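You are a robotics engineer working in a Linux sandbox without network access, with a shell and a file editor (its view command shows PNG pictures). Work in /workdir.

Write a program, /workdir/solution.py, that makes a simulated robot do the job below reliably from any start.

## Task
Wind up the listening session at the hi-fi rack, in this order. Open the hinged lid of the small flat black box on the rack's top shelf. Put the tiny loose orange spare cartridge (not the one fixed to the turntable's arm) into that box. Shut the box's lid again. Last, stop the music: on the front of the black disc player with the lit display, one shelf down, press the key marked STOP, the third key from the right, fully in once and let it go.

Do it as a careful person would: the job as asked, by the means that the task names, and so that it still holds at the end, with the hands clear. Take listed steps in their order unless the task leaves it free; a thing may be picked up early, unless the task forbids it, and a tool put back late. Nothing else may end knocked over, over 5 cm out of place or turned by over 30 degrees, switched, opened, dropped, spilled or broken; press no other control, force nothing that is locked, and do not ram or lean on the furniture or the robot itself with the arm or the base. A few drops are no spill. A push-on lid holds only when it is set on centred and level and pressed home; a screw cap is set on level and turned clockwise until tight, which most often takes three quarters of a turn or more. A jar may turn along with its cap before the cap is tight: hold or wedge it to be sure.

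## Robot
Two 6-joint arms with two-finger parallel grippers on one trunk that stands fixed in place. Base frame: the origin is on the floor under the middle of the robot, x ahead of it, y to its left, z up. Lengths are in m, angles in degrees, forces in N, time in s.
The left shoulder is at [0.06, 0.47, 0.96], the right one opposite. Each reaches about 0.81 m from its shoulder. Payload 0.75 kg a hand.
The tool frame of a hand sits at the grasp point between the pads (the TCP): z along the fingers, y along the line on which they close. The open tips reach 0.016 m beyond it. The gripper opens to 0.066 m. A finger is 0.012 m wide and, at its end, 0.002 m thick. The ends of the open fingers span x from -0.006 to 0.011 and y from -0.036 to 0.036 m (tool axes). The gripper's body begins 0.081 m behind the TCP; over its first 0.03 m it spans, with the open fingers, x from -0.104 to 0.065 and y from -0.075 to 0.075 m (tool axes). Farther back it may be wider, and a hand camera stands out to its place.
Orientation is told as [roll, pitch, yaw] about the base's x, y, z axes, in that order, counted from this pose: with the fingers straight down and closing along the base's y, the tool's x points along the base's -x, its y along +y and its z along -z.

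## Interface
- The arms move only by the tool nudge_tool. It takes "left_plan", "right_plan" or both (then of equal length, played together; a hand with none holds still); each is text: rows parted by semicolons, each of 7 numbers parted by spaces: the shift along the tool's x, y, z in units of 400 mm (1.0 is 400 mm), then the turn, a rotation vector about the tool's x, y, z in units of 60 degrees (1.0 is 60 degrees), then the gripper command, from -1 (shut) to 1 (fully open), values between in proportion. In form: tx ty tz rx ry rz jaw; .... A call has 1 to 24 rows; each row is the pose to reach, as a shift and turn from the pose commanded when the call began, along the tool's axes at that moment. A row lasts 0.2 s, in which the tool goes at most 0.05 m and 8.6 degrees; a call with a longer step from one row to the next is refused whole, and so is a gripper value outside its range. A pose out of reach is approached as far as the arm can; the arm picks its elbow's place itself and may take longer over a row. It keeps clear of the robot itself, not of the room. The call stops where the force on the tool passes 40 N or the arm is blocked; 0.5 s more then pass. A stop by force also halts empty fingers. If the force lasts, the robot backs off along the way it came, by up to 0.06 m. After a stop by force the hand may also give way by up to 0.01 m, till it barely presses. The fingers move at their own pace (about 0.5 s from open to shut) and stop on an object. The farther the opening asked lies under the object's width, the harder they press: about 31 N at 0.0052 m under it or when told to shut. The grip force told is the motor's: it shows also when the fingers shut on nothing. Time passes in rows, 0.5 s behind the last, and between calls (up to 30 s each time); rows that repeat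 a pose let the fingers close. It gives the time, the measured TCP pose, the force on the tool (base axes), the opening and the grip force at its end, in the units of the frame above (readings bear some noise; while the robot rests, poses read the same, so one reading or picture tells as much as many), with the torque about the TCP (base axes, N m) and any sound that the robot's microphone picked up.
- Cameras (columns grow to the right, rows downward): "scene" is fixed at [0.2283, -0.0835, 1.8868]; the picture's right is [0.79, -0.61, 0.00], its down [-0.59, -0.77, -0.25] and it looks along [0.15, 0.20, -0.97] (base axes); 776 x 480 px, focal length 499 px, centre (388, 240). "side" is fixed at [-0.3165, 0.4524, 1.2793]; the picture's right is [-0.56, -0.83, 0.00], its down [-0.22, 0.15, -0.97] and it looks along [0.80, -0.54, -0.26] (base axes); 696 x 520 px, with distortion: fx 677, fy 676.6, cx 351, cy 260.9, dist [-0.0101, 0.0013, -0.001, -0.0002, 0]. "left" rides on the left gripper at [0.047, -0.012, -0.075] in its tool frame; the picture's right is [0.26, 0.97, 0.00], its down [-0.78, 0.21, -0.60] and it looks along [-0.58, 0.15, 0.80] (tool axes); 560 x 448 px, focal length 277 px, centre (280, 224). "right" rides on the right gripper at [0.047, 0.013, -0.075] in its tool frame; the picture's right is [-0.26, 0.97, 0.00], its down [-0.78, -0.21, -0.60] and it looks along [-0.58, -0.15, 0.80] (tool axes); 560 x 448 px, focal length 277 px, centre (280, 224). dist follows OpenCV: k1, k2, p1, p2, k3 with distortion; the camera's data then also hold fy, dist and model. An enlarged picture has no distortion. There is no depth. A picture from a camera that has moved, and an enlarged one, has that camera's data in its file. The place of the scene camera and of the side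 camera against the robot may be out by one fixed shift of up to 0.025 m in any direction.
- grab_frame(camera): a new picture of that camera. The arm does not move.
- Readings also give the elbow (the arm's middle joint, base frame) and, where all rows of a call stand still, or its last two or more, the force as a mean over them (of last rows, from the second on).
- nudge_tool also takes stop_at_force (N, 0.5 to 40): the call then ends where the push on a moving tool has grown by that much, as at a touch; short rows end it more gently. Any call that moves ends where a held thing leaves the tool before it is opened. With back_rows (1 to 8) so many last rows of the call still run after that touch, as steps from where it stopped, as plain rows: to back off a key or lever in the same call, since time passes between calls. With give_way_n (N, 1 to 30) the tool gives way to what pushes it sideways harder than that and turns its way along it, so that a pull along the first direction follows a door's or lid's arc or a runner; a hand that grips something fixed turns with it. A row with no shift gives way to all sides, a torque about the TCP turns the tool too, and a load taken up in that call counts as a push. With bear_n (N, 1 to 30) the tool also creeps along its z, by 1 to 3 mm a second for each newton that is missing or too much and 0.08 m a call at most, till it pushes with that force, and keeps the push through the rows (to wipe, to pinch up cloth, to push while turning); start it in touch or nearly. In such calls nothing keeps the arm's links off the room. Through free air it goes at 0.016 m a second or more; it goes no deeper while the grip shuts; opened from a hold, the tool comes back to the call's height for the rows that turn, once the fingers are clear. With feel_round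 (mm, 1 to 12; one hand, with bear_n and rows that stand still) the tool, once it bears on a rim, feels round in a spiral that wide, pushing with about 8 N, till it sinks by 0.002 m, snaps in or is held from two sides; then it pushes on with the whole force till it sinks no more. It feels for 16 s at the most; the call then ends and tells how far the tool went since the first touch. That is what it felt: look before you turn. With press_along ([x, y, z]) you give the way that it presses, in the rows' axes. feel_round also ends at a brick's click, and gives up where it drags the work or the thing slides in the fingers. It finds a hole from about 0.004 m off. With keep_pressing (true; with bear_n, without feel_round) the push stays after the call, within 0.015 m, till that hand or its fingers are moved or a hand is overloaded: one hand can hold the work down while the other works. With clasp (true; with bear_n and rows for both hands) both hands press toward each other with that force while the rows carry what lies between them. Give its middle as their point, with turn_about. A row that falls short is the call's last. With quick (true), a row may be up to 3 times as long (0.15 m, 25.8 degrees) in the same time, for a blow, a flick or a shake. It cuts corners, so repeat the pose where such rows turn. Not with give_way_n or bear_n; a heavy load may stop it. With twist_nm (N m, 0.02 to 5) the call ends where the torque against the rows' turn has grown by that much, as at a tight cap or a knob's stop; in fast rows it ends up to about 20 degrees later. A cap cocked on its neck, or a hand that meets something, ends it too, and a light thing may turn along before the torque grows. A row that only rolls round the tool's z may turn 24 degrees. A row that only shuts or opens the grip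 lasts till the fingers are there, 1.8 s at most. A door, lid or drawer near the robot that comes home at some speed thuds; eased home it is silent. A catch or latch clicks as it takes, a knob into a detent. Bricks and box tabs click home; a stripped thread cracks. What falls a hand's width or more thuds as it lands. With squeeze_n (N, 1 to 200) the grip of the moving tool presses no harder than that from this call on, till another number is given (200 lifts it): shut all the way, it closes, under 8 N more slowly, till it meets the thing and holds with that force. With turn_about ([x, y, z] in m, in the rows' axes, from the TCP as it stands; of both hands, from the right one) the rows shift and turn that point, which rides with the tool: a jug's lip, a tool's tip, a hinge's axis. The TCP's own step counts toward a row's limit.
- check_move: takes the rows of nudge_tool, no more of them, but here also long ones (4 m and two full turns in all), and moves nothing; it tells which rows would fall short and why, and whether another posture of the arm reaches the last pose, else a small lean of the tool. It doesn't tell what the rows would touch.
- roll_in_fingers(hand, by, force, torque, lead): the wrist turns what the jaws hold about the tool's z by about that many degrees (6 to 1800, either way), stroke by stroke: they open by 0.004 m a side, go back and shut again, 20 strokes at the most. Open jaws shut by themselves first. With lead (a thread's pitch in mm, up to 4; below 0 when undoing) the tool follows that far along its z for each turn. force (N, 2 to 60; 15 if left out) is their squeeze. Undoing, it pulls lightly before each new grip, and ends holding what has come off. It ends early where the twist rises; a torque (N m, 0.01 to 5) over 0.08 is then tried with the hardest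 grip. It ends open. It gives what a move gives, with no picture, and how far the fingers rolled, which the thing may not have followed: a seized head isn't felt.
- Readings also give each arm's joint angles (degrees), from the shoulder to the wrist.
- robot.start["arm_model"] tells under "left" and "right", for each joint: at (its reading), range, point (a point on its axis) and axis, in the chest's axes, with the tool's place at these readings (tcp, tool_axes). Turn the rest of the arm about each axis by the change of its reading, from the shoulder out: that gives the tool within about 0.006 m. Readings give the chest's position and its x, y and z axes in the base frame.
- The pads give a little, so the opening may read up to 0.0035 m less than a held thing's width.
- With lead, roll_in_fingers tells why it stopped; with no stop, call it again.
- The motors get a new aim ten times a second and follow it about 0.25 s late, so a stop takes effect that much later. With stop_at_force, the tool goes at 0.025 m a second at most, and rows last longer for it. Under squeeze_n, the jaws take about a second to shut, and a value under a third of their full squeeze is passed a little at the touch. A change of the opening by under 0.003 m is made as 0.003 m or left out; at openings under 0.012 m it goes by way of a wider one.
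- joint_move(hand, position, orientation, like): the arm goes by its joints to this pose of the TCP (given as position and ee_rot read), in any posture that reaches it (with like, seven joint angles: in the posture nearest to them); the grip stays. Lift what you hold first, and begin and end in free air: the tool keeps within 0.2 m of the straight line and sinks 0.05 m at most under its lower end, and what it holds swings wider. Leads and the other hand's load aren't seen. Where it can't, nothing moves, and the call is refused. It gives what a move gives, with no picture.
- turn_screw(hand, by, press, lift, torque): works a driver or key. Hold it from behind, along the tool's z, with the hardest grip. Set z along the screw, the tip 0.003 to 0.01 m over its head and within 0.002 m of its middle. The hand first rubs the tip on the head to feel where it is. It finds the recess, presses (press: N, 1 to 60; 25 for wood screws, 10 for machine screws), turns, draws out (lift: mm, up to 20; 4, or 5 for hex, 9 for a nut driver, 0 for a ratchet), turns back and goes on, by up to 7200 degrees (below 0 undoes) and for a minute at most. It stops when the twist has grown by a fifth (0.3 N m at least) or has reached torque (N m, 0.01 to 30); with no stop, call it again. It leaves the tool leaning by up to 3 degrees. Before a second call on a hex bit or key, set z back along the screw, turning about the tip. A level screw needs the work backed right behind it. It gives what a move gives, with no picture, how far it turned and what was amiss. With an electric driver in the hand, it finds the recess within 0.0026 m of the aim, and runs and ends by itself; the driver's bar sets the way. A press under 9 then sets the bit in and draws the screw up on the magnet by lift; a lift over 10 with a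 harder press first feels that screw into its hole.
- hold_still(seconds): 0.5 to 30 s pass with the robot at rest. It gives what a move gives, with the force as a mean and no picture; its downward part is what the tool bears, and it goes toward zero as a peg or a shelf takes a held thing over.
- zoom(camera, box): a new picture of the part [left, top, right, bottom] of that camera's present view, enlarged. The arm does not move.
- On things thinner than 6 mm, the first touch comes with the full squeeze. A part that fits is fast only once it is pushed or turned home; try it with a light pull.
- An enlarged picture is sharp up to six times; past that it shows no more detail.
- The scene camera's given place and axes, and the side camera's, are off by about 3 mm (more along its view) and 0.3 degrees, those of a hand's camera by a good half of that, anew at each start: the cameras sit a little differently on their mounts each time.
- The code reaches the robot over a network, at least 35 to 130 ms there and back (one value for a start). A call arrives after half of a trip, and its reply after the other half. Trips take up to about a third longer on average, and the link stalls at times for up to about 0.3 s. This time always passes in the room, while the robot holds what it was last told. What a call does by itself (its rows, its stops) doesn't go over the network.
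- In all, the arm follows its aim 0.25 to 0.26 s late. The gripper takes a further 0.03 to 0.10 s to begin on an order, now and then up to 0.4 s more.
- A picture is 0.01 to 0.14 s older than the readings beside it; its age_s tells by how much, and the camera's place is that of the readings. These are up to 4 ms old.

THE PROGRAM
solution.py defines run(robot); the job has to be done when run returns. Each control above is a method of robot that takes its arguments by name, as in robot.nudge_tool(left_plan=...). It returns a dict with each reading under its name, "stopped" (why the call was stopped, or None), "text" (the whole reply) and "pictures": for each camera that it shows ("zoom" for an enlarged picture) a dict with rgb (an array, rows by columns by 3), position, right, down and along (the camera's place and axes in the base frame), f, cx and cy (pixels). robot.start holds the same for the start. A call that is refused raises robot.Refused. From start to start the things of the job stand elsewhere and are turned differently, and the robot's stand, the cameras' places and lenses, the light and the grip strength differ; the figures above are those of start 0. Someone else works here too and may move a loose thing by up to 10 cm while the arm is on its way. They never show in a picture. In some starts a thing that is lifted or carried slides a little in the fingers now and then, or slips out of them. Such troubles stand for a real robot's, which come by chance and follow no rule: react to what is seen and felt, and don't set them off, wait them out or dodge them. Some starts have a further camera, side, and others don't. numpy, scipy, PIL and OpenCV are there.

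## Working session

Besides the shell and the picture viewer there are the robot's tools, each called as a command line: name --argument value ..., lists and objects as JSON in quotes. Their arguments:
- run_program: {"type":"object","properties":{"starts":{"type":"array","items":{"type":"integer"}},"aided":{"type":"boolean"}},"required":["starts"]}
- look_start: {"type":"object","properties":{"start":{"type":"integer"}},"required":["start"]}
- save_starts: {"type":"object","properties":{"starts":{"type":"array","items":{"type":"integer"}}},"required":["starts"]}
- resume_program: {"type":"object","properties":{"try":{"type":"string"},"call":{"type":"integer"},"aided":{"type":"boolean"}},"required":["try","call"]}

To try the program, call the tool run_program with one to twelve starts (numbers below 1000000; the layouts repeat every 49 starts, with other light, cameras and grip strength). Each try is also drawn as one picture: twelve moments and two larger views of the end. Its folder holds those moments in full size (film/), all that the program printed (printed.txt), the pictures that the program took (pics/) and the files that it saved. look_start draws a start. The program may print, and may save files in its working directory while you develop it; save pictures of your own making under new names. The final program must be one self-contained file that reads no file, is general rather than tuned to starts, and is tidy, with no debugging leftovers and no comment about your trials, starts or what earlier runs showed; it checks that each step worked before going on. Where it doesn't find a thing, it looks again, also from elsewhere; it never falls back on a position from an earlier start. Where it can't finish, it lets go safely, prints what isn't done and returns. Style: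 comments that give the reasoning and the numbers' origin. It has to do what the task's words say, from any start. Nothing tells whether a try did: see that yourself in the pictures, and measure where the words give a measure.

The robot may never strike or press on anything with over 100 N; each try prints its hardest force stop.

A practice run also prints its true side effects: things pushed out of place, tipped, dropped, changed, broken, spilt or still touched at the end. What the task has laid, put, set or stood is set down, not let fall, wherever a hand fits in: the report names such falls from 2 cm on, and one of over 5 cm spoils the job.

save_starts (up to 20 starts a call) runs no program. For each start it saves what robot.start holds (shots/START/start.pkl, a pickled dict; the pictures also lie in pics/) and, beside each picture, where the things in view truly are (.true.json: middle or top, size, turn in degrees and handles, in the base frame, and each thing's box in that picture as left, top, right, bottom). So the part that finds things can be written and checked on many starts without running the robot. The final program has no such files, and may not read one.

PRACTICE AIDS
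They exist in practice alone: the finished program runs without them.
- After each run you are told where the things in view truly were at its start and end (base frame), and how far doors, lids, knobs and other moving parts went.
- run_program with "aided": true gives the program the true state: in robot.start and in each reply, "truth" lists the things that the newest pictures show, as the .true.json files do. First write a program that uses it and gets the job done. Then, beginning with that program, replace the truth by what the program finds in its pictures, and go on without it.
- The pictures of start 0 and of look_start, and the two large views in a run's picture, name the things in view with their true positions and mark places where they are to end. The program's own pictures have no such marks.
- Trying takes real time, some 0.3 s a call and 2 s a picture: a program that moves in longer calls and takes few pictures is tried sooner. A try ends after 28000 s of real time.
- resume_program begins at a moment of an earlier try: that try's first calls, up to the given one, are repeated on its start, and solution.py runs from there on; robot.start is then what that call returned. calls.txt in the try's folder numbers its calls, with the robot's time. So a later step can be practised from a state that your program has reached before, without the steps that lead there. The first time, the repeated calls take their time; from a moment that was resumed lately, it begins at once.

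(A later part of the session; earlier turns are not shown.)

```bash
cd /workdir; ls; wc -l src/*.py; cat src/e_survey.py
```

```text
dev
fk.sh
lib_dev.py
mk.sh
pics
runs
shots
sm.sh
solution.py
src
src_ctx8
src_old
start0
tl.sh
tp.sh
tr.sh
  125 src/a_core.py
   69 src/b_room.py
  230 src/c_arm.py
   56 src/d_view.py
   85 src/e_survey.py
  165 src/f_box.py
   80 src/g_things.py
  702 src/h_job.py
 1512 total


# ---------------------------------------------------------------- calibrating an arm against the room
# The joints read some degrees off, which puts the fingers centimetres off. Nearly all straight
# edges in the room run along x, y or z, so the offsets are those that make them do so in the pictures.

OFFSET_SPREAD = np.radians([1, 0.6, 0.6, 2.5, 2.5, 4])    # how far each joint tends to be off

# Edges of the turntable: the axis that it runs along, then the other two coordinates.
RACK_EDGES = [(0, 0, 0.080), (0, 0, 0.033), (0, -0.0075, COVER_Z), (0, -0.472, COVER_Z),
              (1, 0, 0.080), (1, 0.0015, 0.033), (1, 0.0105, COVER_Z), (1, 0.0395, 0.008)]
# The record's label and the top of the brass weight: middle and radius.
RACK_DISCS = [((0.219, -0.187, 0.110), 0.050), ((0.040, -0.058, 0.120), 0.0215)]


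def slant(lines):
    """Angle of each line (the rays of its two ends) from each axis, how well it shows, and the line's length."""
    middle = lines.sum(1) / np.linalg.norm(lines.sum(1), axis=1, keepdims=True)
    half = (lines[:, 1] - lines[:, 0]) / 2
    normals, length = np.cross(middle[:, None], np.eye(3)), np.linalg.norm(half, axis=1)
    clear = np.linalg.norm(normals, axis=2)    # small where the axis points at the camera
    return (normals @ half[:, :, None])[..., 0] / (clear * length[:, None]), clear, length


def calibrate(arm, reach):
    """Fit the joint offsets to all of the arm's pictures, then seek the rack within reach of its place."""
    views = arm.views
    owner = np.concatenate([np.full(len(view.lines), i) for i, view in enumerate(views)])
    in_tool = np.concatenate([view.lines @ view.mount.R.T for view in views])
    joints, each = np.array([view.joints for view in views]), np.arange(len(owner))

    def lines(offset):
        return in_tool @ np.swapaxes(arm.kin.chain(joints + offset)[0], 1, 2)[owner]

    for tolerance in np.repeat(np.radians([4, 2, 1, 0.5, 0.3]), 3):
        angles, clear, length = slant(lines(arm.offset))
        axis = (np.abs(angles) + (clear < 0.25)).argmin(1)
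        spread = np.hypot(tolerance, 0.25 / views[0].f / length)    # a line's ends are good to 0.25 px
        miss = np.abs(angles[each, axis]) / spread
        weight = 0.8 / spread / (1 + (miss / 1.5) ** 2)
        arm.offset = least_squares(lambda x: np.r_[slant(lines(x))[0][each, axis] * weight, x / OFFSET_SPREAD],
                                   arm.offset, x_scale=OFFSET_SPREAD, max_nfev=3).x

    # Each line votes for the shifts of the rack that lay one of the turntable's edges on it.
    eyes = np.array([(arm.pose_at(view.joints + arm.offset) @ view.mount).p for view in views])[owner]
    rays = lines(arm.offset).sum(1)
    across, up = np.arange(-reach, reach, 0.0005), np.arange(-0.01, 0.01, 0.0005)
    votes = np.zeros((2, len(across), len(up))) - 0.2 * (across[:, None] / reach) ** 2    # in doubt, stay
    for along, place, height in RACK_EDGES:
        other, use = 1 - along, (axis == along) & (miss < 2)
        flat = rays[use] / np.hypot(rays[use, other], rays[use, 2])[:, None]
        du, dz = place - eyes[use, other], height - eyes[use, 2]
        depth = du * flat[:, other] + dz * flat[:, 2]
        met = eyes[use, along] + depth * flat[:, along]
        on_it = (depth > 0) & (np.abs(met - (0.2, -0.24)[along]) < 0.25)
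        off = (du + across[:, None, None]) * flat[:, 2] - (dz + up[:, None]) * flat[:, other]
        votes[other] += np.exp(-0.5 * (off / 0.001) ** 2) @ (np.minimum(length[use], 0.2) * on_it)
    level = votes.max(1).sum(0).argmax()
    arm.origin = arm.origin + [*across[votes[:, :, level].argmax(1)], up[level]]
    for view in views:
        view.camera = arm.pose_at(view.joints + arm.offset) @ view.mount
    return votes[:, :, level].max(1).min()


def find_rack(view):
    """Rough origin of the rack from the scene camera, by the yellow discs that it shows on the black turntable."""
    x, y = np.meshgrid(np.arange(0.1, 0.8, 0.004), np.arange(-0.2, 0.55, 0.004))
    u, v = np.mgrid[-25:26, -25:26] * 0.004
    radius, sector = np.hypot(u, v), np.floor(np.arctan2(u, v) / np.pi * 4) % 8
    score = 0
    for place, size in RACK_DISCS:
        pixels = view.pixels(np.stack([x, y, 0 * x + SHELF_Z], -1) + place)
        red, green, blue = np.moveaxis(view.sample(view.log, pixels), -1, 0)
        shown = np.float32(view.shows(pixels))
        yellow = (np.minimum(red, green) * 1.5 - blue) * shown

        def mean(image, part):
            return cv2.filter2D(image, -1, np.float32(part) / part.sum())

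        parts = [radius < 0.9 * size] + [(radius > size + 0.008) & (radius < 2 * size) & (sector == i) for i in range(8)]
        disc, *ring = (mean(yellow, part) / (mean(shown, part) + 1e-3) for part in parts)
        score = score + (disc - np.sort(ring, 0)[-2]) * np.minimum(mean(shown, parts[0]) * 3, 1)
    _, best, _, (column, row) = cv2.minMaxLoc(score)
    view.score = best
    return np.array([x[row, column], y[row, column], SHELF_Z]) if best > 0.0 else None
```

```bash
cd /workdir; cat src/a_core.py src/b_room.py
```

```text
from itertools import product

import cv2
import numpy as np
from scipy.optimize import least_squares
from scipy.sparse import coo_matrix
from scipy.sparse.csgraph import dijkstra
from scipy.spatial.transform import Rotation

# ---------------------------------------------------------------- geometry

X, Y, Z = np.eye(3)
FINGERS_DOWN = np.diag([-1.0, 1.0, -1.0])    # the tool's axes at roll = pitch = yaw = 0


class Failed(Exception):
    """A step could not be done."""


def turn(vector):
    return Rotation.from_rotvec(vector).as_matrix()


def turn_vector(matrix):
    return Rotation.from_matrix(matrix).as_rotvec()


def yawed(degrees):
    return turn(Z * np.radians(degrees))


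def wrap(degrees):
    return (degrees + 180) % 360 - 180


def aim(heading, dip, roll=0):
    """Tool axes with the fingers on this heading and dipped this far under level.

    At roll 0 the fingers close sideways and the hand camera is under them.
    """
    return yawed(heading) @ turn(Y * np.radians(dip - 90)) @ FINGERS_DOWN @ yawed(roll)


def nearest_rotation(matrix):
    u, _, v = np.linalg.svd(matrix)
    return u @ v


class Pose:
    """Axes R and origin p; pose @ x carries points or poses out of this frame."""

    def __init__(self, R, p):
        self.R, self.p = np.array(R, float), np.array(p, float)

    def __matmul__(self, other):
        if isinstance(other, Pose):
            return Pose(self.R @ other.R, self.R @ other.p + self.p)
        return np.asarray(other, float) @ self.R.T + self.p

    def inv(self):
        return Pose(self.R.T, -self.R.T @ self.p)

    def shifted(self, by):
        return Pose(self.R, self.p + by)

    def toward(self, other, share):
        step = turn_vector(self.R.T @ other.R) * share
        return Pose(self.R @ turn(step), self.p + (other.p - self.p) * share)

    def apart(self, other):
        """Distance (m) and angle (degrees) to another pose."""
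        angle = np.linalg.norm(turn_vector(self.R.T @ other.R))
        return np.linalg.norm(other.p - self.p), np.degrees(angle)

    @property
    def yaw(self):
        return np.degrees(np.arctan2(self.R[1, 0], self.R[0, 0]))


def with_point_at(place, R, point):
    """The tool pose with axes R that has this point of the tool at that place."""
    return Pose(R, np.asarray(place, float) - R @ point)


class Kinematics:
    """The six turning joints of one arm, from robot.start["arm_model"]."""

    def __init__(self, start, side):
        model = start["arm_model"][side]
        self.used = np.flatnonzero(np.linalg.norm(model["axis"], axis=1) > 0.5)
        chest = Pose(nearest_rotation(np.array(start["chest axes"]).T), start["chest position"])
        self.zero = np.radians(model["at"])[self.used]
        self.low, self.high = np.radians(model["range"])[self.used].T
        self.point = chest @ np.array(model["point"])[self.used]
        axis = np.array(model["axis"])[self.used] @ chest.R.T
        self.axis = axis / np.linalg.norm(axis, axis=1, keepdims=True)
        self.cross = np.array([np.cross(np.eye(3), a) for a in self.axis])
        self.tool = chest @ Pose(nearest_rotation(np.array(model["tool_axes"]).T), model["tcp"])

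    def chain(self, q):
        """Tool axes, tool place, joint places and joint axes for joint angles (..., 6)."""
        angle = (np.asarray(q) - self.zero)[..., None, None]
        steps = np.eye(3) + np.sin(angle) * self.cross + (1 - np.cos(angle)) * (self.cross @ self.cross)
        R, place, places, axes = np.eye(3), self.point[0], [], []
        for i, end in enumerate([*self.point[1:], self.tool.p]):
            R = R @ steps[..., i, :, :]
            places.append(np.broadcast_to(place, R.shape[:-1]))
            axes.append(R @ self.axis[i])
            place = place + R @ (end - self.point[i])
        return R @ self.tool.R, place, np.stack(places, -2), np.stack(axes, -2)

    def pose(self, q):
        return Pose(*self.chain(q)[:2])

    def solve(self, pose, q):
        """Joint angles for a pose, by damped Newton steps from q; None if there are none."""
        for _ in range(40):
            R, p, places, axes = self.chain(q)
            error = np.r_[pose.p - p, turn_vector(pose.R @ R.T)]
            if np.abs(error).max() < 1e-5:
                return q
            jacobian = np.c_[np.cross(axes, p - places), axes].T
            step = jacobian.T @ np.linalg.solve(jacobian @ jacobian.T + 1e-6 * np.eye(6), error)
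            q = q + step * min(1, 0.4 / np.abs(step).max())
        return None


# ---------------------------------------------------------------- the hand and the room
# All sizes were measured in camera pictures. The rack's frame has its origin on the top
# shelf under the turntable's front left corner, x toward the wall and y to the left.

SHELF_Z = 0.886            # the top shelf over the floor
SHELF_LEFT = 0.105         # its left edge
SHELF_RIGHT = -0.586
SHELF_MIDDLE = -0.24       # where its front edge is hollowed out most
COVER_Z = 0.158            # top of the turntable's clear cover
OPEN = 0.066               # the gripper's full opening
TIP_Z = 0.016              # fingertips beyond the TCP


def shelf_front(y):
    """x of the shelves' hollow front edge."""
    return np.interp(np.abs(y - SHELF_MIDDLE), [0, 0.10, 0.20, 0.25, 0.30, 0.35],
                     [-0.033, -0.038, -0.057, -0.077, -0.102, -0.102])


def cuboid_points(low, high, pitch=0.015):
    grid = np.meshgrid(*[np.linspace(a, b, int(np.ceil((b - a) / pitch)) + 1)
                         for a, b in zip(low, high)], indexing="ij")
    points = np.stack(grid, -1).reshape(-1, 3)
    return points[(np.isclose(points, low) | np.isclose(points, high)).any(1)]


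def finger_points(side, gap):
    """Outline of a finger: 13 x 2 mm at its tip, tapering out to 57 x 27 mm at its root."""
    return np.array([[x, side * (gap / 2 + y), TIP_Z - back]
                     for back in np.linspace(0, 0.066, 7)
                     for x in (-0.005 - 0.47 * back, 0.008 + 0.2 * back)
                     for y in (0, 0.002 + 0.38 * back)])


SHUT_FINGERS = np.vstack([finger_points(side, 0) for side in (-1, 1)])
HAND_PARTS = [
    cuboid_points((-0.021, -0.075, -0.111), (0.021, 0.075, -0.078)),    # finger rails
    cuboid_points((-0.036, -0.027, -0.078), (0.021, 0.027, -0.050), 0.03),    # roots of the shut fingers
    cuboid_points((-0.110, -0.022, -0.148), (-0.033, 0.022, -0.092)),   # bracket on the back
    cuboid_points((0.035, -0.026, -0.092), (0.065, 0.026, -0.061)),     # hand camera
    cuboid_points((-0.033, -0.033, -0.225), (0.033, 0.033, -0.111), 0.02)]    # motor and wrist
HAND_BODY = np.vstack(HAND_PARTS)


def cuboid_distance(points, low, high):
    outside = np.maximum(np.subtract(low, points), np.subtract(points, high))
    return np.linalg.norm(np.maximum(outside, 0), axis=-1) + np.minimum(outside.max(-1), 0)


def room_distance(points, origin, ignore=()):
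    """Distance of points (base frame) from the fixed things, with the rack's origin at this place."""
    local = points - origin
    x, y, z = np.moveaxis(local, -1, 0)
    plan = np.maximum(shelf_front(y) - x, np.maximum(y - SHELF_LEFT, SHELF_RIGHT - y))
    level = np.minimum(np.abs(z + 0.013) - 0.013, z + 0.225)    # top shelf; all from the next one down
    parts = {
        "shelf": np.hypot(np.maximum(plan, 0), np.maximum(level, 0)) + np.minimum(np.maximum(plan, level), 0),
        "pillars": np.hypot(np.hypot(x + 0.055, np.abs(y - SHELF_MIDDLE) - 0.30), np.maximum(z + 0.04, 0)) - 0.036,
        "turntable's feet": cuboid_distance(local, (0.032, -0.448, 0), (0.37, -0.032, 0.033)),
        "plinth": cuboid_distance(local, (0, -0.48, 0.033), (0.40, 0, 0.080)),
        "cover": cuboid_distance(local, (0.0105, -0.4725, 0.080), (0.40, -0.0075, COVER_Z)),
        "player": cuboid_distance(local, (0.020, -0.46, -0.23), (0.36, -0.02, -0.118)),
        "fir cones on it": cuboid_distance(local, (0.04, -0.46, -0.118), (0.36, -0.02, -0.06)),
        "left speaker": cuboid_distance(local, (-0.12, 0.58, -1), (0.4, 1.1, 0.25)),
        "right speaker": cuboid_distance(local, (-0.07, -1.3, -1), (0.4, -0.86, 0.11)),
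        "robot's table": cuboid_distance(points, (-1, -0.6, 0.772), (0.178, 0.6, 0.836))}
    return np.min([d for name, d in parts.items() if name not in ignore], axis=0)
```

```bash
cd /workdir; cat src/c_arm.py src/d_view.py
```

```text
# ---------------------------------------------------------------- moving an arm

# A joint comes to rest short of its aim by its sag and by its friction, the latter against the
# way it last moved (degrees, from commands against readings). Aiming that much further cancels it.
SAG = np.radians([0, -2.7, -0.7, 0, 0, 0])    # for each metre that the wrist is out from the shoulder
FRICTION = np.radians([0.13, 0.83, 0.43, 0.2, 0.27, 0.16])
FREE_AIR = 0.025    # clearance on the way from one place to another
FELL_SHORT = "out of reach"    # in the reply, if the robot left out rows to keep clear of itself


class Arm:
    """One arm. Its poses are in the rack's frame, with the joint offsets that its camera found."""

    def __init__(self, robot, side):
        self.robot, self.side = robot, side
        self.kin = Kinematics(robot.start, side)
        self.offset = np.zeros(6)
        self.origin = np.zeros(3)    # of the rack, in the base frame, as this arm sees it
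        self.views, self.sounds = [], []
        self.jaw = OPEN
        self.other = None
        self.obstacles = []          # loose things to keep clear of: (pose, low corner, high corner)
        self.random = np.random.default_rng(0)
        self.way = np.zeros(6)       # in which each joint last moved, from -1 to 1
        self.trim = np.zeros(6)      # what is left of the lag near the present posture
        self.take(robot.start)
        # Beside the shoulder, higher than all the furniture, out of the scene camera's way.
        self.command(Pose(aim(0, 80), [0.25, 0.48 if side == "left" else -0.48, 1.2]))
        self.rest = self.goal

    def command(self, pose):
        """Rows count from the commanded pose, which no reading tells. This move sets it outright."""
        angles = Rotation.from_matrix(pose.R @ FINGERS_DOWN).as_euler("xyz", degrees=True)
        self.take(self.robot.joint_move(hand=self.side, position=pose.p.tolist(), orientation=angles.tolist(),
                                        like=list(self.reply[self.side + "_joint angles"])))
        self.commanded, self.goal = pose, self.joints

    def take(self, reply):
        self.reply = reply
        self.sounds += [line for line in reply.get("text", "").splitlines() if line.startswith("heard")]
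        R = Rotation.from_euler("xyz", reply[self.side + "_ee_rot"], degrees=True).as_matrix()
        self.read = Pose(R @ FINGERS_DOWN, reply[self.side + "_position"])
        rough = np.radians(reply[self.side + "_joint angles"])[self.kin.used]
        fine = self.kin.solve(self.read, rough)    # the pose is told more finely than the angles
        self.joints = rough if fine is None or np.abs(fine - rough).max() > 0.02 else fine
        self.gap, self.force = reply[self.side + "_finger_gap"], np.array(reply[self.side + "_ft_force"])

    def clicked(self, since):
        return any("click" in sound for sound in self.sounds[since:])

    @property
    def q(self):
        return self.joints + self.offset

    @property
    def pose(self):
        return self.pose_at(self.q)

    def pose_at(self, q):
        return self.kin.pose(q).shifted(-self.origin)

    def look(self):
        self.views.append(View(self.robot.grab_frame(camera=self.side)["pictures"][self.side], self))
        return self.views[-1]

    def clearance(self, q, gap=OPEN, ignore=(), fingers=True):
        """Least distance of the arm from the room and from the other arm, for postures (..., 6)."""
        R, p, places, _ = self.kin.chain(q)
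        hand = np.vstack([HAND_BODY] + [finger_points(side, gap) for side in (-1, 1) if fingers])
        points = np.concatenate([hand @ np.swapaxes(R, -1, -2) + p[..., None, :], link_points(places)], -2)
        radius = np.r_[np.zeros(len(hand)), np.full(points.shape[-2] - len(hand), 0.04)]
        distance = room_distance(points, self.origin, ignore)
        for pose, low, high in [] if "loose" in ignore else self.obstacles:
            distance = np.minimum(distance, cuboid_distance(pose.inv() @ (points - self.origin), low, high))
        if self.other:
            R, p, places, _ = self.other.kin.chain(self.other.q)
            spine = np.vstack([link_points(places), np.linspace(places[4], p, 5)])
            near = np.linalg.norm(points[..., ::5, None, :] - spine, axis=-1).min(-1) - 0.11
            distance[..., ::5] = np.minimum(distance[..., ::5], near)
        return (distance - radius).min(-1)

    def allowed(self, q, spare=1.0):
        """Inside the joints' ranges, the elbow bent, and away from the straight wrist, where it flips."""
        read = q - self.offset
        inside = ((read > self.kin.low + 0.06 * spare) & (read < self.kin.high - 0.06 * spare)).all(-1)
        return inside & (read[..., 2] > np.radians(14) * spare) & (read[..., 4] > np.radians(13) * spare)

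    def posture(self, pose, near=None):
        """Allowed joint angles for a pose, or None."""
        pose = pose.shifted(self.origin)
        wrist = pose @ (-0.2 * Z) - self.kin.point[1]
        if np.linalg.norm(wrist) > 0.606:    # upper arm plus forearm
            return None
        base = np.arctan2(wrist[1], wrist[0])
        seeds = [self.q if near is None else near] + [[base, 0.2, 1.5, a, 1.0, -a] for a in (0, 1.5, -1.5)]
        for seed in seeds:
            q = self.kin.solve(pose, np.array(seed))
            if q is not None:
                if q[4] < 0:    # the wrist's other solution
                    q = q * [1, 1, 1, 1, -1, 1] + [0, 0, 0, np.pi, 0, np.pi]
                q = (q + np.pi) % (2 * np.pi) - np.pi
                if self.allowed(q):
                    return q
        return None

    def track(self, poses, q, step=0.02, angle=6.0, spare=1.0):
        """Postures along straight lines from posture q through these poses, or None."""
        last, path = self.pose_at(q), []
        for pose in poses:
            length, swing = last.apart(pose)
            count = int(max(length / step, swing / angle)) + 1
            for i in range(1, count + 1):
                before, q = q, self.kin.solve(last.toward(pose, i / count).shifted(self.origin), q)
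                if q is None or not self.allowed(q, spare) or np.abs(q - before).max() > 0.5:
                    return None
                path.append(q)
            last = pose

    def reaches(self, poses):
        return self.track(poses, self.goal + self.offset, spare=0.5) is not None

    def slide(self, poses, step=0.02, angle=6.0, **options):
        """Move in straight lines through these poses. This may use up margins that the plans keep."""
        path = self.track(poses, self.goal + self.offset, step, angle, spare=0.4)
        if path is None:
            raise Failed(f"the {self.side} arm can't follow its path")
        return self.follow(path, **options)

    def route(self, goal):
        """Postures through free air to the goal: direct, or by way of one or two random ones."""
        start = self.goal + self.offset
        ends = np.minimum(self.clearance(np.array([start, goal])) - 0.003, FREE_AIR)

        def free(path):    # close to either end, as much room as there is at that end is enough
            need = np.min([room + 0.03 * np.abs(path - end).max(1) for room, end in zip(ends, (start, goal))], 0)
            inner = np.abs(path - start).max(1) > 0.15
            return self.allowed(path[inner]).all() and (self.clearance(path) >= np.minimum(need, FREE_AIR)).all()

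        if free(joint_line(start, goal)):
            return joint_line(start, goal)
        trees = [[(start, [start])], [(goal, [goal])]]
        for attempt in range(1500):
            middle = start + (goal - start) * self.random.random()
            via = middle + self.random.normal(0, 0.15 + attempt / 1500, 6) - [0, 0.15, 0, 0, 0, 0]
            if not self.allowed(via) or self.clearance(via) < FREE_AIR:
                continue
            joined = []
            for tree in trees:
                node, way = min(tree, key=lambda item: np.abs(item[0] - via).sum())
                if free(joint_line(node, via)):
                    tree.append((via, way + [via]))
                    joined.append(way + [via])
            if len(joined) == 2:
                way = joined[0] + joined[1][-2::-1]
                return np.vstack([joint_line(a, b) for a, b in zip(way, way[1:])])
        raise Failed(f"no free way for the {self.side} arm")

    def go(self, goal, **options):
        """Move through free air to a posture or a pose."""
        if isinstance(goal, Pose):
            goal = self.posture(goal)
        if goal is None:
            raise Failed(f"a pose is out of the {self.side} arm's reach")
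        self.trim = np.zeros(6)
        for _ in range(3):    # near the straight wrist, friction alone can read as 40 N and stop the arm
            if not self.follow(self.route(goal), **options):
                return
        raise Failed(f"the {self.side} arm is blocked")

    def true_up(self):
        """In free air: let the moves that follow make up for what the joints are now off their goal."""
        self.trim = np.clip(self.trim + self.goal - self.joints, -0.01, 0.01)

    def ease(self):
        """Start the next move from where the hand is, not from where it was pushing toward."""
        self.goal = self.joints

    def park(self):
        self.go(self.rest + self.offset)

    def sag(self, q):
        places = self.kin.chain(q)[2]
        return SAG * np.linalg.norm((places[4] - places[1])[:2])

    def follow(self, path, jaw=None, hold=1, **options):
        """Send postures as rows. Returns why the robot stopped, if it did."""
        if jaw is not None:
            self.jaw = jaw
        rows, before = [], self.commanded
        for q in np.asarray(path) - self.offset:
            change, self.goal = q - self.goal, q
            self.way = self.way + (np.sign(change) - self.way) * np.clip(np.abs(change) / np.radians(0.08), 0, 1)
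            pose = self.kin.pose(q + self.sag(q) + FRICTION * self.way + self.trim)
            length, swing = before.apart(pose)
            count = int(max(length / 0.045, swing / 8.0)) + 1    # a row's limits, with a margin
            rows += [before.toward(pose, i / count) for i in range(1, count + 1)]
            before = pose
        return self.send(rows + rows[-1:] * hold, **options)

    def send(self, rows, **options):
        for first in range(0, len(rows), 24):
            part, back = rows[first:first + 24], self.commanded.inv()
            numbers = [[*(back @ pose.p) / 0.4, *np.degrees(turn_vector(back.R @ pose.R)) / 60,
                        2 * self.jaw / OPEN - 1] for pose in part]
            plan = "; ".join(" ".join(f"{value:.5f}" for value in row) for row in numbers)
            self.take(self.robot.nudge_tool(**{self.side + "_plan": plan}, **options))
            self.commanded = part[-1]
            stopped = self.reply["stopped"] or (FELL_SHORT if FELL_SHORT in self.reply["text"] else None)
            if stopped:    # the commanded pose is now unknown; it can be a centimetre from the read one
                self.command(self.kin.pose(self.joints + self.sag(self.joints)))
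                return stopped
        return None

    def set_jaw(self, gap, **options):
        self.jaw = gap
        return self.send([self.commanded] * 3, **options)


def joint_line(a, b):
    return np.linspace(a, b, int(np.abs(b - a).max() / 0.07) + 2)[1:]


def link_points(places):
    """Points along the upper arm and the forearm, from the places of the joints."""
    share = np.linspace(0, 1, 9)[:, None]
    shoulder, elbow, wrist = (places[..., None, i, :] for i in (1, 2, 4))
    return np.concatenate([shoulder + (elbow - shoulder) * share[4:], elbow + (wrist - elbow) * share[1:]], -2)


# ---------------------------------------------------------------- pictures

class View:
    """A picture with its camera; that of a hand camera is placed in the rack's frame."""

    def __init__(self, picture, arm=None):
        self.rgb = picture["rgb"]
        self.log = np.log(self.rgb.astype(np.float32) + 12)    # evens out light and shade on black
        self.f, self.centre = picture["f"], np.array([picture["cx"], picture["cy"]])
        axes = nearest_rotation(np.array([picture["right"], picture["down"], picture["along"]]).T)
        self.camera = Pose(axes, picture["position"])
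        self.free = np.ones(self.rgb.shape[:2], np.uint8)
        if arm:
            self.joints = arm.joints
            self.mount = arm.read.inv() @ self.camera
            for side in (-1, 1):
                rail = [[x, side * y, -0.066] for x in (-0.03, 0.014) for y in (arm.gap / 2, 0.075)]
                outline = self.pixels(arm.read @ np.vstack([finger_points(side, arm.gap), rail]))
                cv2.fillConvexPoly(self.free, cv2.convexHull(np.clip(outline, -5e3, 5e3).astype(np.int32)), 0)
            self.free = cv2.erode(self.free, np.ones((9, 9), np.uint8))
            self.camera = arm.pose @ self.mount
            self.lines = self.segments()

    def pixels(self, points):
        local = self.camera.inv() @ points
        return self.centre + self.f * local[..., :2] / np.maximum(local[..., 2:], 1e-3)

    def local_rays(self, pixels):
        pixels = np.asarray(pixels, float)
        rays = np.concatenate([(pixels - self.centre) / self.f, np.ones(pixels.shape[:-1] + (1,))], -1)
        return rays / np.linalg.norm(rays, axis=-1, keepdims=True)

    def on_plane(self, pixels, value, axis=2):
        """Where the rays of these pixels meet the plane on which that coordinate has this value."""
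        rays = self.local_rays(pixels) @ self.camera.R.T
        return self.camera.p + rays * (value - self.camera.p[axis]) / rays[..., axis:axis + 1]

    def sample(self, image, pixels):
        at = (np.asarray(pixels) - 0.5).astype(np.float32)
        return cv2.remap(image, at[..., 0], at[..., 1], cv2.INTER_LINEAR, borderMode=cv2.BORDER_REPLICATE)

    def shows(self, pixels):
        """Which of these pixels lie in the picture and not behind a finger."""
        at = np.clip(np.floor(pixels), -1, self.free.shape[::-1]).astype(int) + 1
        return np.pad(self.free, 1)[at[..., 1], at[..., 0]] > 0

    def segments(self):
        """Straight edges of 25 px or more, as the rays of their two ends in the camera's frame."""
        grey = (255 * (cv2.cvtColor(self.rgb, cv2.COLOR_RGB2GRAY) / 255) ** 0.5).astype(np.uint8)
        found = cv2.createLineSegmentDetector(cv2.LSD_REFINE_STD, 0.8, 0.7, 0.8).detect(grey)[0]
        ends = np.zeros((0, 2, 2)) if found is None else found.reshape(-1, 2, 2) + 0.6
        along = ends[:, :1] + np.linspace(0, 1, 7)[:, None] * (ends[:, 1:] - ends[:, :1])
        long = np.linalg.norm(ends[:, 1] - ends[:, 0], axis=1) >= 25
        return self.local_rays(ends[long & (self.shows(along).mean(1) > 0.8)])
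```

```bash
cd /workdir; cat src/f_box.py src/g_things.py
```

```text
# ---------------------------------------------------------------- finding the box
# The box's frame has its origin under the middle of its floor and x toward the hinge.

BOX_LONG, BOX_WIDE, RIM_Z, LID_Z = 0.120, 0.074, 0.026, 0.034
WALL = 0.004        # thickness of its walls and floor
LID_LONG = 0.122    # it stands 2 mm over the front wall
HINGE = np.array([BOX_LONG / 2, 0, RIM_Z])


def bitmap(text):
    return np.array([np.unpackbits(np.frombuffer(bytes.fromhex(row), np.uint8)) for row in text.split()], np.float32)


# "spare stylus" as printed on the middle of the lid, 0.5 mm a pixel. It reads toward the hinge.
LABEL = bitmap("""
    00000000000000000000000c000000 00000000000000000000000c000000 0000000000000000000c000c000000
    0000000100000000000c000c000000 07f1ff0fe1f8fc007f3fc0ec60c3f0 0e39e39c71f9c700e39ce0cc60c638
    0c01c19c31c18300c19c60cc60ce18 0e01c18031c38300e01c718c60ce00 0f81c183f1838300781c318c60c780
    03f1c18ff183ff803f1c318c60c3f0 0079c19c31830000079c1b0c60c078 0019c19831838000019c1b0c60c018
    0819c19831838000c19c1f0c61c018 0c19e3987981c700c19c0e0c61ce18 0ff1ff1fddc0fe007f0f0e0c7fc7f8
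    01c1cc071c8038001e060c041c03e0 0001c0000000000000000c00000000 0001c0000000000000001c00000000
    0001c0000000000000007800000000 0001c0000000000000007000000000""")


def blur(image, sigma):
    return cv2.GaussianBlur(image, (0, 0), sigma)


def flat_patch(view, frame, width, height, pitch):
    """The picture as seen square onto the xy plane of a frame, and where it is shown."""
    u, v = np.meshgrid(np.arange(width) - (width - 1) / 2, (height - 1) / 2 - np.arange(height))
    pixels = view.pixels(frame @ (np.stack([u, v, 0 * u], -1) * pitch))
    return view.sample(view.log[..., :2].mean(-1), pixels), view.shows(pixels)


def unshaded(image, shown):
    """An image less its broad shading, such as the sheen on a lid."""
    shown = np.float32(shown)
    return (image - blur(image * shown, 10) / (blur(shown, 10) + 1e-6)) * shown


def fit_print(view, pattern, frame, pitch):
    """Match a line of print that lies about at this frame.

    Gives the correlation, the better frame, and how far the print is stretched or slanted,
    which it is if it lies in another plane. Its height tells nothing, as blur adds to that.
    """
    pattern = np.pad(pattern, 12)
    height, width = pattern.shape
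    image, shown = flat_patch(view, frame, width + 60, height + 36, pitch)
    if shown[18:-18, 30:-30].mean() < 0.7:
        return 0, frame, 1
    image, pattern = unshaded(image, shown), unshaded(pattern, np.ones_like(pattern))
    soft = max(0.8, 0.6 * np.linalg.norm(frame.p - view.camera.p) / view.f / pitch)    # the camera's own blur
    warp = np.float32([[1, 0, 30], [0, 1, 18]])
    try:
        for sigma in (3, 1.5, 0.5):
            score, warp = cv2.findTransformECC(blur(pattern, np.hypot(sigma, soft)), blur(image, sigma), warp,
                                               cv2.MOTION_AFFINE, (3, 40, 1e-4), shown.astype(np.uint8), 1)
    except cv2.error:
        return 0, frame, 1
    along, across, _ = warp.T
    u, v = warp @ [(width - 1) / 2, (height - 1) / 2, 1] - [(width + 59) / 2, (height + 35) / 2]
    better = frame @ Pose(yawed(np.degrees(np.arctan2(-along[1], along[0]))), [u * pitch, -v * pitch, 0])
    return score, better, np.hypot(np.linalg.norm(along) - 1, along @ across)


def find_label(view, plane, radius):
    """The best match of the label in the xy plane of a frame, within this radius of its origin; as fit_print."""
    size = int(2000 * radius) + 84
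    image, shown = flat_patch(view, plane, size, size, 0.001)
    image = cv2.morphologyEx(blur(image, 1), cv2.MORPH_TOPHAT, np.ones((15, 15), np.uint8)) * shown
    label = blur(cv2.resize(np.pad(LABEL, ((74, 74), (24, 24))), (84, 84), interpolation=cv2.INTER_AREA), 1.3)
    window = np.pad(np.ones((32, 76), np.float32), ((26, 26), (4, 4)))
    guesses = []
    for angle in range(0, 180, 6):    # this blurred, it looks the same from both ends
        spin = cv2.getRotationMatrix2D((41.5, 41.5), angle, 1)
        pattern, mask = (cv2.warpAffine(part, spin, (84, 84)) for part in (label, window))
        pattern = (pattern - (pattern * mask).sum() / mask.sum()) * mask
        match, total, squares = (cv2.matchTemplate(a, b, cv2.TM_CCORR)
                                 for a, b in ((image, pattern), (image, mask), (image * image, mask)))
        match /= np.sqrt(np.maximum(squares - total ** 2 / mask.sum(), 0) + mask.sum() * 1e-4)
        _, score, _, (u, v) = cv2.minMaxLoc(match)
        guesses.append((score, angle, np.array([u - size / 2 + 42, size / 2 - 42 - v, 0]) * 0.001))
    fits = [fit_print(view, LABEL, plane @ Pose(yawed(angle + end), place), 0.0005)
            for _, angle, place in sorted(guesses, key=lambda guess: -guess[0])[:5] for end in (0, 180)]
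    return max(fits, key=lambda fit: fit[0])


def find_box(view, near, radius, lids=(0,)):
    """The box by its label, within a radius of a pose, and which of these angles its lid has; None if it isn't seen."""
    found = []
    for lid in lids:
        label = lid_frame(lid) @ Pose(np.eye(3), [-BOX_LONG / 2, 0, LID_Z - RIM_Z])
        score, frame, strain = find_label(view, near @ label, radius)
        box = frame @ label.inv()
        if score > 0.77 and strain < 0.12:    # the label scores 0.85 or more, other things 0.66 at most
            found.append((strain, Pose(yawed(box.yaw), box.p * [1, 1, 0]), lid))
    return min(found, key=lambda fit: fit[0])[1:] if found else None


def lid_frame(angle):
    """The lid in the box's frame, opened by this angle; its origin is on the hinge."""
    return Pose(turn(Y * np.radians(angle)), HINGE)


def outline(corners, pitch=0.008):
    """Points along a chain of straight edges, and the direction of the edge at each."""
    points, ways = [], []
    for a, b in zip(np.array(corners[:-1]), np.array(corners[1:])):
        count = int(np.linalg.norm(b - a) / pitch)
        points += list(a + (b - a) * ((np.arange(count) + 0.5) / count)[:, None])
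        ways += [(b - a) / np.linalg.norm(b - a)] * count
    return np.array([points, ways])


def three_sides(back, front, half, z):
    return outline([(back, half, z), (front, half, z), (front, -half, z), (back, -half, z)])


RIM_EDGES = np.hstack([three_sides(BOX_LONG / 2, inset - BOX_LONG / 2, BOX_WIDE / 2 - inset, RIM_Z)
                       for inset in (0, WALL)])
LID_EDGES = [three_sides(-0.03, -LID_LONG, BOX_WIDE / 2, z) for z in (0, LID_Z - RIM_Z)]


def edge_fit(view, edges, R, p, sigma):
    """How well these edges lie on edges of the picture, from -1 to 1, for each pose (R[i], p[i])."""
    grey = blur(view.log.mean(-1), sigma)
    slope = np.dstack(np.gradient(grey)[::-1]) * sigma
    points, ways = (part @ np.swapaxes(R, -1, -2) for part in edges)
    points = points + p[:, None]
    pixels = view.pixels(points)
    along = view.pixels(points + 0.001 * ways) - pixels
    along /= np.linalg.norm(along, axis=-1, keepdims=True)
    slope = np.vstack([view.sample(slope, pixels[i:i + 30000]) for i in range(0, len(p), 30000)])
    whole, lengthwise = (slope ** 2).sum(-1), (slope * along).sum(-1) ** 2
    fit = (whole - 3 * lengthwise) / (whole + 0.02 ** 2)    # steps under some 5 % in brightness count little
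    return (np.maximum(fit, -0.5) * view.shows(pixels)).mean(1)


def find_open_box(view, near, reach):
    """The open box by its rim, within this reach along x of a pose; None if it isn't seen."""
    best = np.array([*near.p[:2], near.yaw])
    for spans, steps, sigma in (((reach, 0.02, 12), (0.002, 0.002, 3), 1.5), ((0.002, 0.002, 2), (5e-4, 5e-4, 0.5), 1)):
        grid = np.meshgrid(*[np.arange(-span, span + step / 2, step) for span, step in zip(spans, steps)])
        tried = best + np.stack(grid, -1).reshape(-1, 3)
        R = Rotation.from_euler("z", tried[:, 2:], degrees=True).as_matrix()
        fit = edge_fit(view, RIM_EDGES, R, tried * [1, 1, 0], sigma)
        best = tried[fit.argmax()]
    view.fit = fit.max()
    return Pose(yawed(best[2]), best * [1, 1, 0]) if fit.max() > 0.3 else None


def lid_angle(view, box):
    """How far the lid of this box stands open, by the face of it that the camera sees; 0 if nothing fits."""
    angles = np.arange(6, 106.0)    # under 6 degrees its edges can't be told from the rim's
    lids = [box @ lid_frame(angle) for angle in angles]
    R, p = np.array([lid.R for lid in lids]), np.array([lid.p for lid in lids])
    inner, outer = (edge_fit(view, edges, R, p, 2) for edges in LID_EDGES)
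    side = np.array([(lid.inv() @ view.camera.p)[2] - 0.004 for lid in lids])
    fit = np.where(side < 0, inner, outer) * (np.abs(side) > 0.025)    # edge on, it would fit any one line
    view.lid = np.r_[np.zeros(6), fit]
    return angles[fit.argmax()] if fit.max() > 0.35 else 0


# ---------------------------------------------------------------- finding the cartridge

CARTRIDGE = np.array([0.024, 0.016, 0.015])    # its orange body; a gold stub adds 4 mm at one end
CORNERS = np.array([[x, y, z] for x in (-0.5, 0.5) for y in (-0.5, 0.5) for z in (-0.5, 0.5)])


def orange_blobs(view):
    """Outlines of the deep orange patches (red is about 4 times green), which wood and brass are not.

    Only sharp edges count, as the glossy shelf shows a blurred reflection of the same colour.
    """
    red, green, _ = np.moveaxis(blur(view.rgb.astype(np.float32), 0.8), -1, 0)
    orange = cv2.morphologyEx(np.maximum(red - 2.1 * green, 0), cv2.MORPH_CLOSE, np.ones((3, 3), np.uint8))
    high, low = (spread(orange, np.ones((5, 5), np.uint8)) for spread in (cv2.dilate, cv2.erode))
    count, labels, stats, _ = cv2.connectedComponentsWithStats(np.uint8((orange > 12) & (orange > 0.15 * red)))
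    for i in range(1, count):
        if 25 < stats[i, cv2.CC_STAT_AREA] < 12000:
            sharp = high - low > 0.35 * np.percentile(orange[labels == i], 90)
            rows, columns = np.nonzero((labels == i) & sharp & (orange > 0.45 * high + 0.55 * low))
            if len(rows) > 10:
                yield cv2.convexHull(np.c_[columns, rows].astype(np.int32))[:, 0] + 0.5


def fit_cartridge(view, blob, floor):
    """The pose of a block on this floor whose silhouette is the blob, and the misfit (m)."""
    spokes = np.array([np.cos(np.arange(24) * np.pi / 12), np.sin(np.arange(24) * np.pi / 12)])
    extent = (blob @ spokes).max(0) + 0.2
    middle = view.on_plane((blob.min(0) + blob.max(0)) / 2, floor + CARTRIDGE[2] / 2)
    scale = np.linalg.norm(middle - view.camera.p) / view.f

    def misfit(x):    # edges are good to 1 px, the camera's height to 2 mm
        block = Pose(yawed(x[3]), middle + x[:3] * 0.001) @ (CORNERS * (CARTRIDGE - 0.001))    # less its rounding
        return np.r_[(view.pixels(block) @ spokes).max(0) - extent, x[2] / 2]

    fit = min((least_squares(misfit, [0, 0, 0, yaw], x_scale=[1, 1, 1, 5], loss="soft_l1", f_scale=0.7, max_nfev=20)
               for yaw in (0, 45, 90, 135)), key=lambda fit: fit.cost)
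    return Pose(yawed(fit.x[3]), middle + fit.x[:3] * 0.001), np.abs(fit.fun).mean() * scale + abs(fit.x[2]) * 1e-4


def find_cartridge(view, floor=0.0):
    """The cartridge where it lies in the open on the top shelf, or None.

    The one on the tone arm, the curtains and the floor drop out: their rays don't end on the bare shelf.
    """
    fits = []
    for blob in orange_blobs(view):
        x, y, _ = place = view.on_plane(blob.mean(0), floor + CARTRIDGE[2] / 2)
        ahead = (view.camera.inv() @ place)[2] > 0.03
        on_shelf = shelf_front(y) - 0.01 < x < 0.4 and -0.52 < y < SHELF_LEFT + 0.02
        if ahead and on_shelf and (x < 0.05 or y > 0) and view.shows(blob + 3 * np.sign(blob - blob.mean(0))).all():
            fits.append(fit_cartridge(view, blob, floor))
    pose, misfit = min(fits, key=lambda fit: fit[1], default=(None, 1))
    view.fits = fits
    return pose if misfit < 0.0013 else None


# ---------------------------------------------------------------- finding the key

PANEL = np.array([[0, 0, -1], [-1, 0, 0], [0, 1, 0]])    # axes of the player's front as one reads it
STOP_KEY = np.array([0.018, -0.354, -0.185])             # the middle of its face, in the rack's frame

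# "STOP" as printed on it, 0.4 mm a pixel.
STOP_WORD = bitmap("""
    00000000000000 07f1ffc3f83fe0 1ffbffeffe3ff8 1ffdffcfff3ff8 1e383e1e1f3c7c 1e001c1e0f3c3c
    1fc01c1c07bc7c 0ff81c3c07bff8 03fc1c3c07bff8 007c1c1c073ff0 081c1c1e0f3f80 3c3c1c1f1f3c00
    1ffc1c0ffe3c00 1ff81c07fc3c00 07f01801f83800 00000000000000""")


def find_stop_key(view):
    """The middle of the key that is marked STOP, or None."""
    pattern, frame, pitch = 1 + np.pad(STOP_WORD, ((6, 6), (4, 4))), Pose(PANEL, STOP_KEY), 0.0004
    image = blur(flat_patch(view, frame, 164, 88, pitch)[0], 1)    # 20 mm to either side, 12 mm up and down
    _, _, _, (u, v) = cv2.minMaxLoc(cv2.matchTemplate(image, blur(pattern, 1.5), cv2.TM_CCOEFF_NORMED))
    _, frame, _ = fit_print(view, pattern, frame @ Pose(np.eye(3), np.array([u - 50, 30 - v, 0]) * pitch), pitch)
    word, shown = flat_patch(view, frame, *STOP_WORD.shape[::-1], pitch)    # all keys have that outline
    score = np.corrcoef(word.ravel(), blur(STOP_WORD, 0.8).ravel())[0, 1]
    view.fit = score
    return frame.p if score > 0.7 and shown.mean() > 0.7 else None
```

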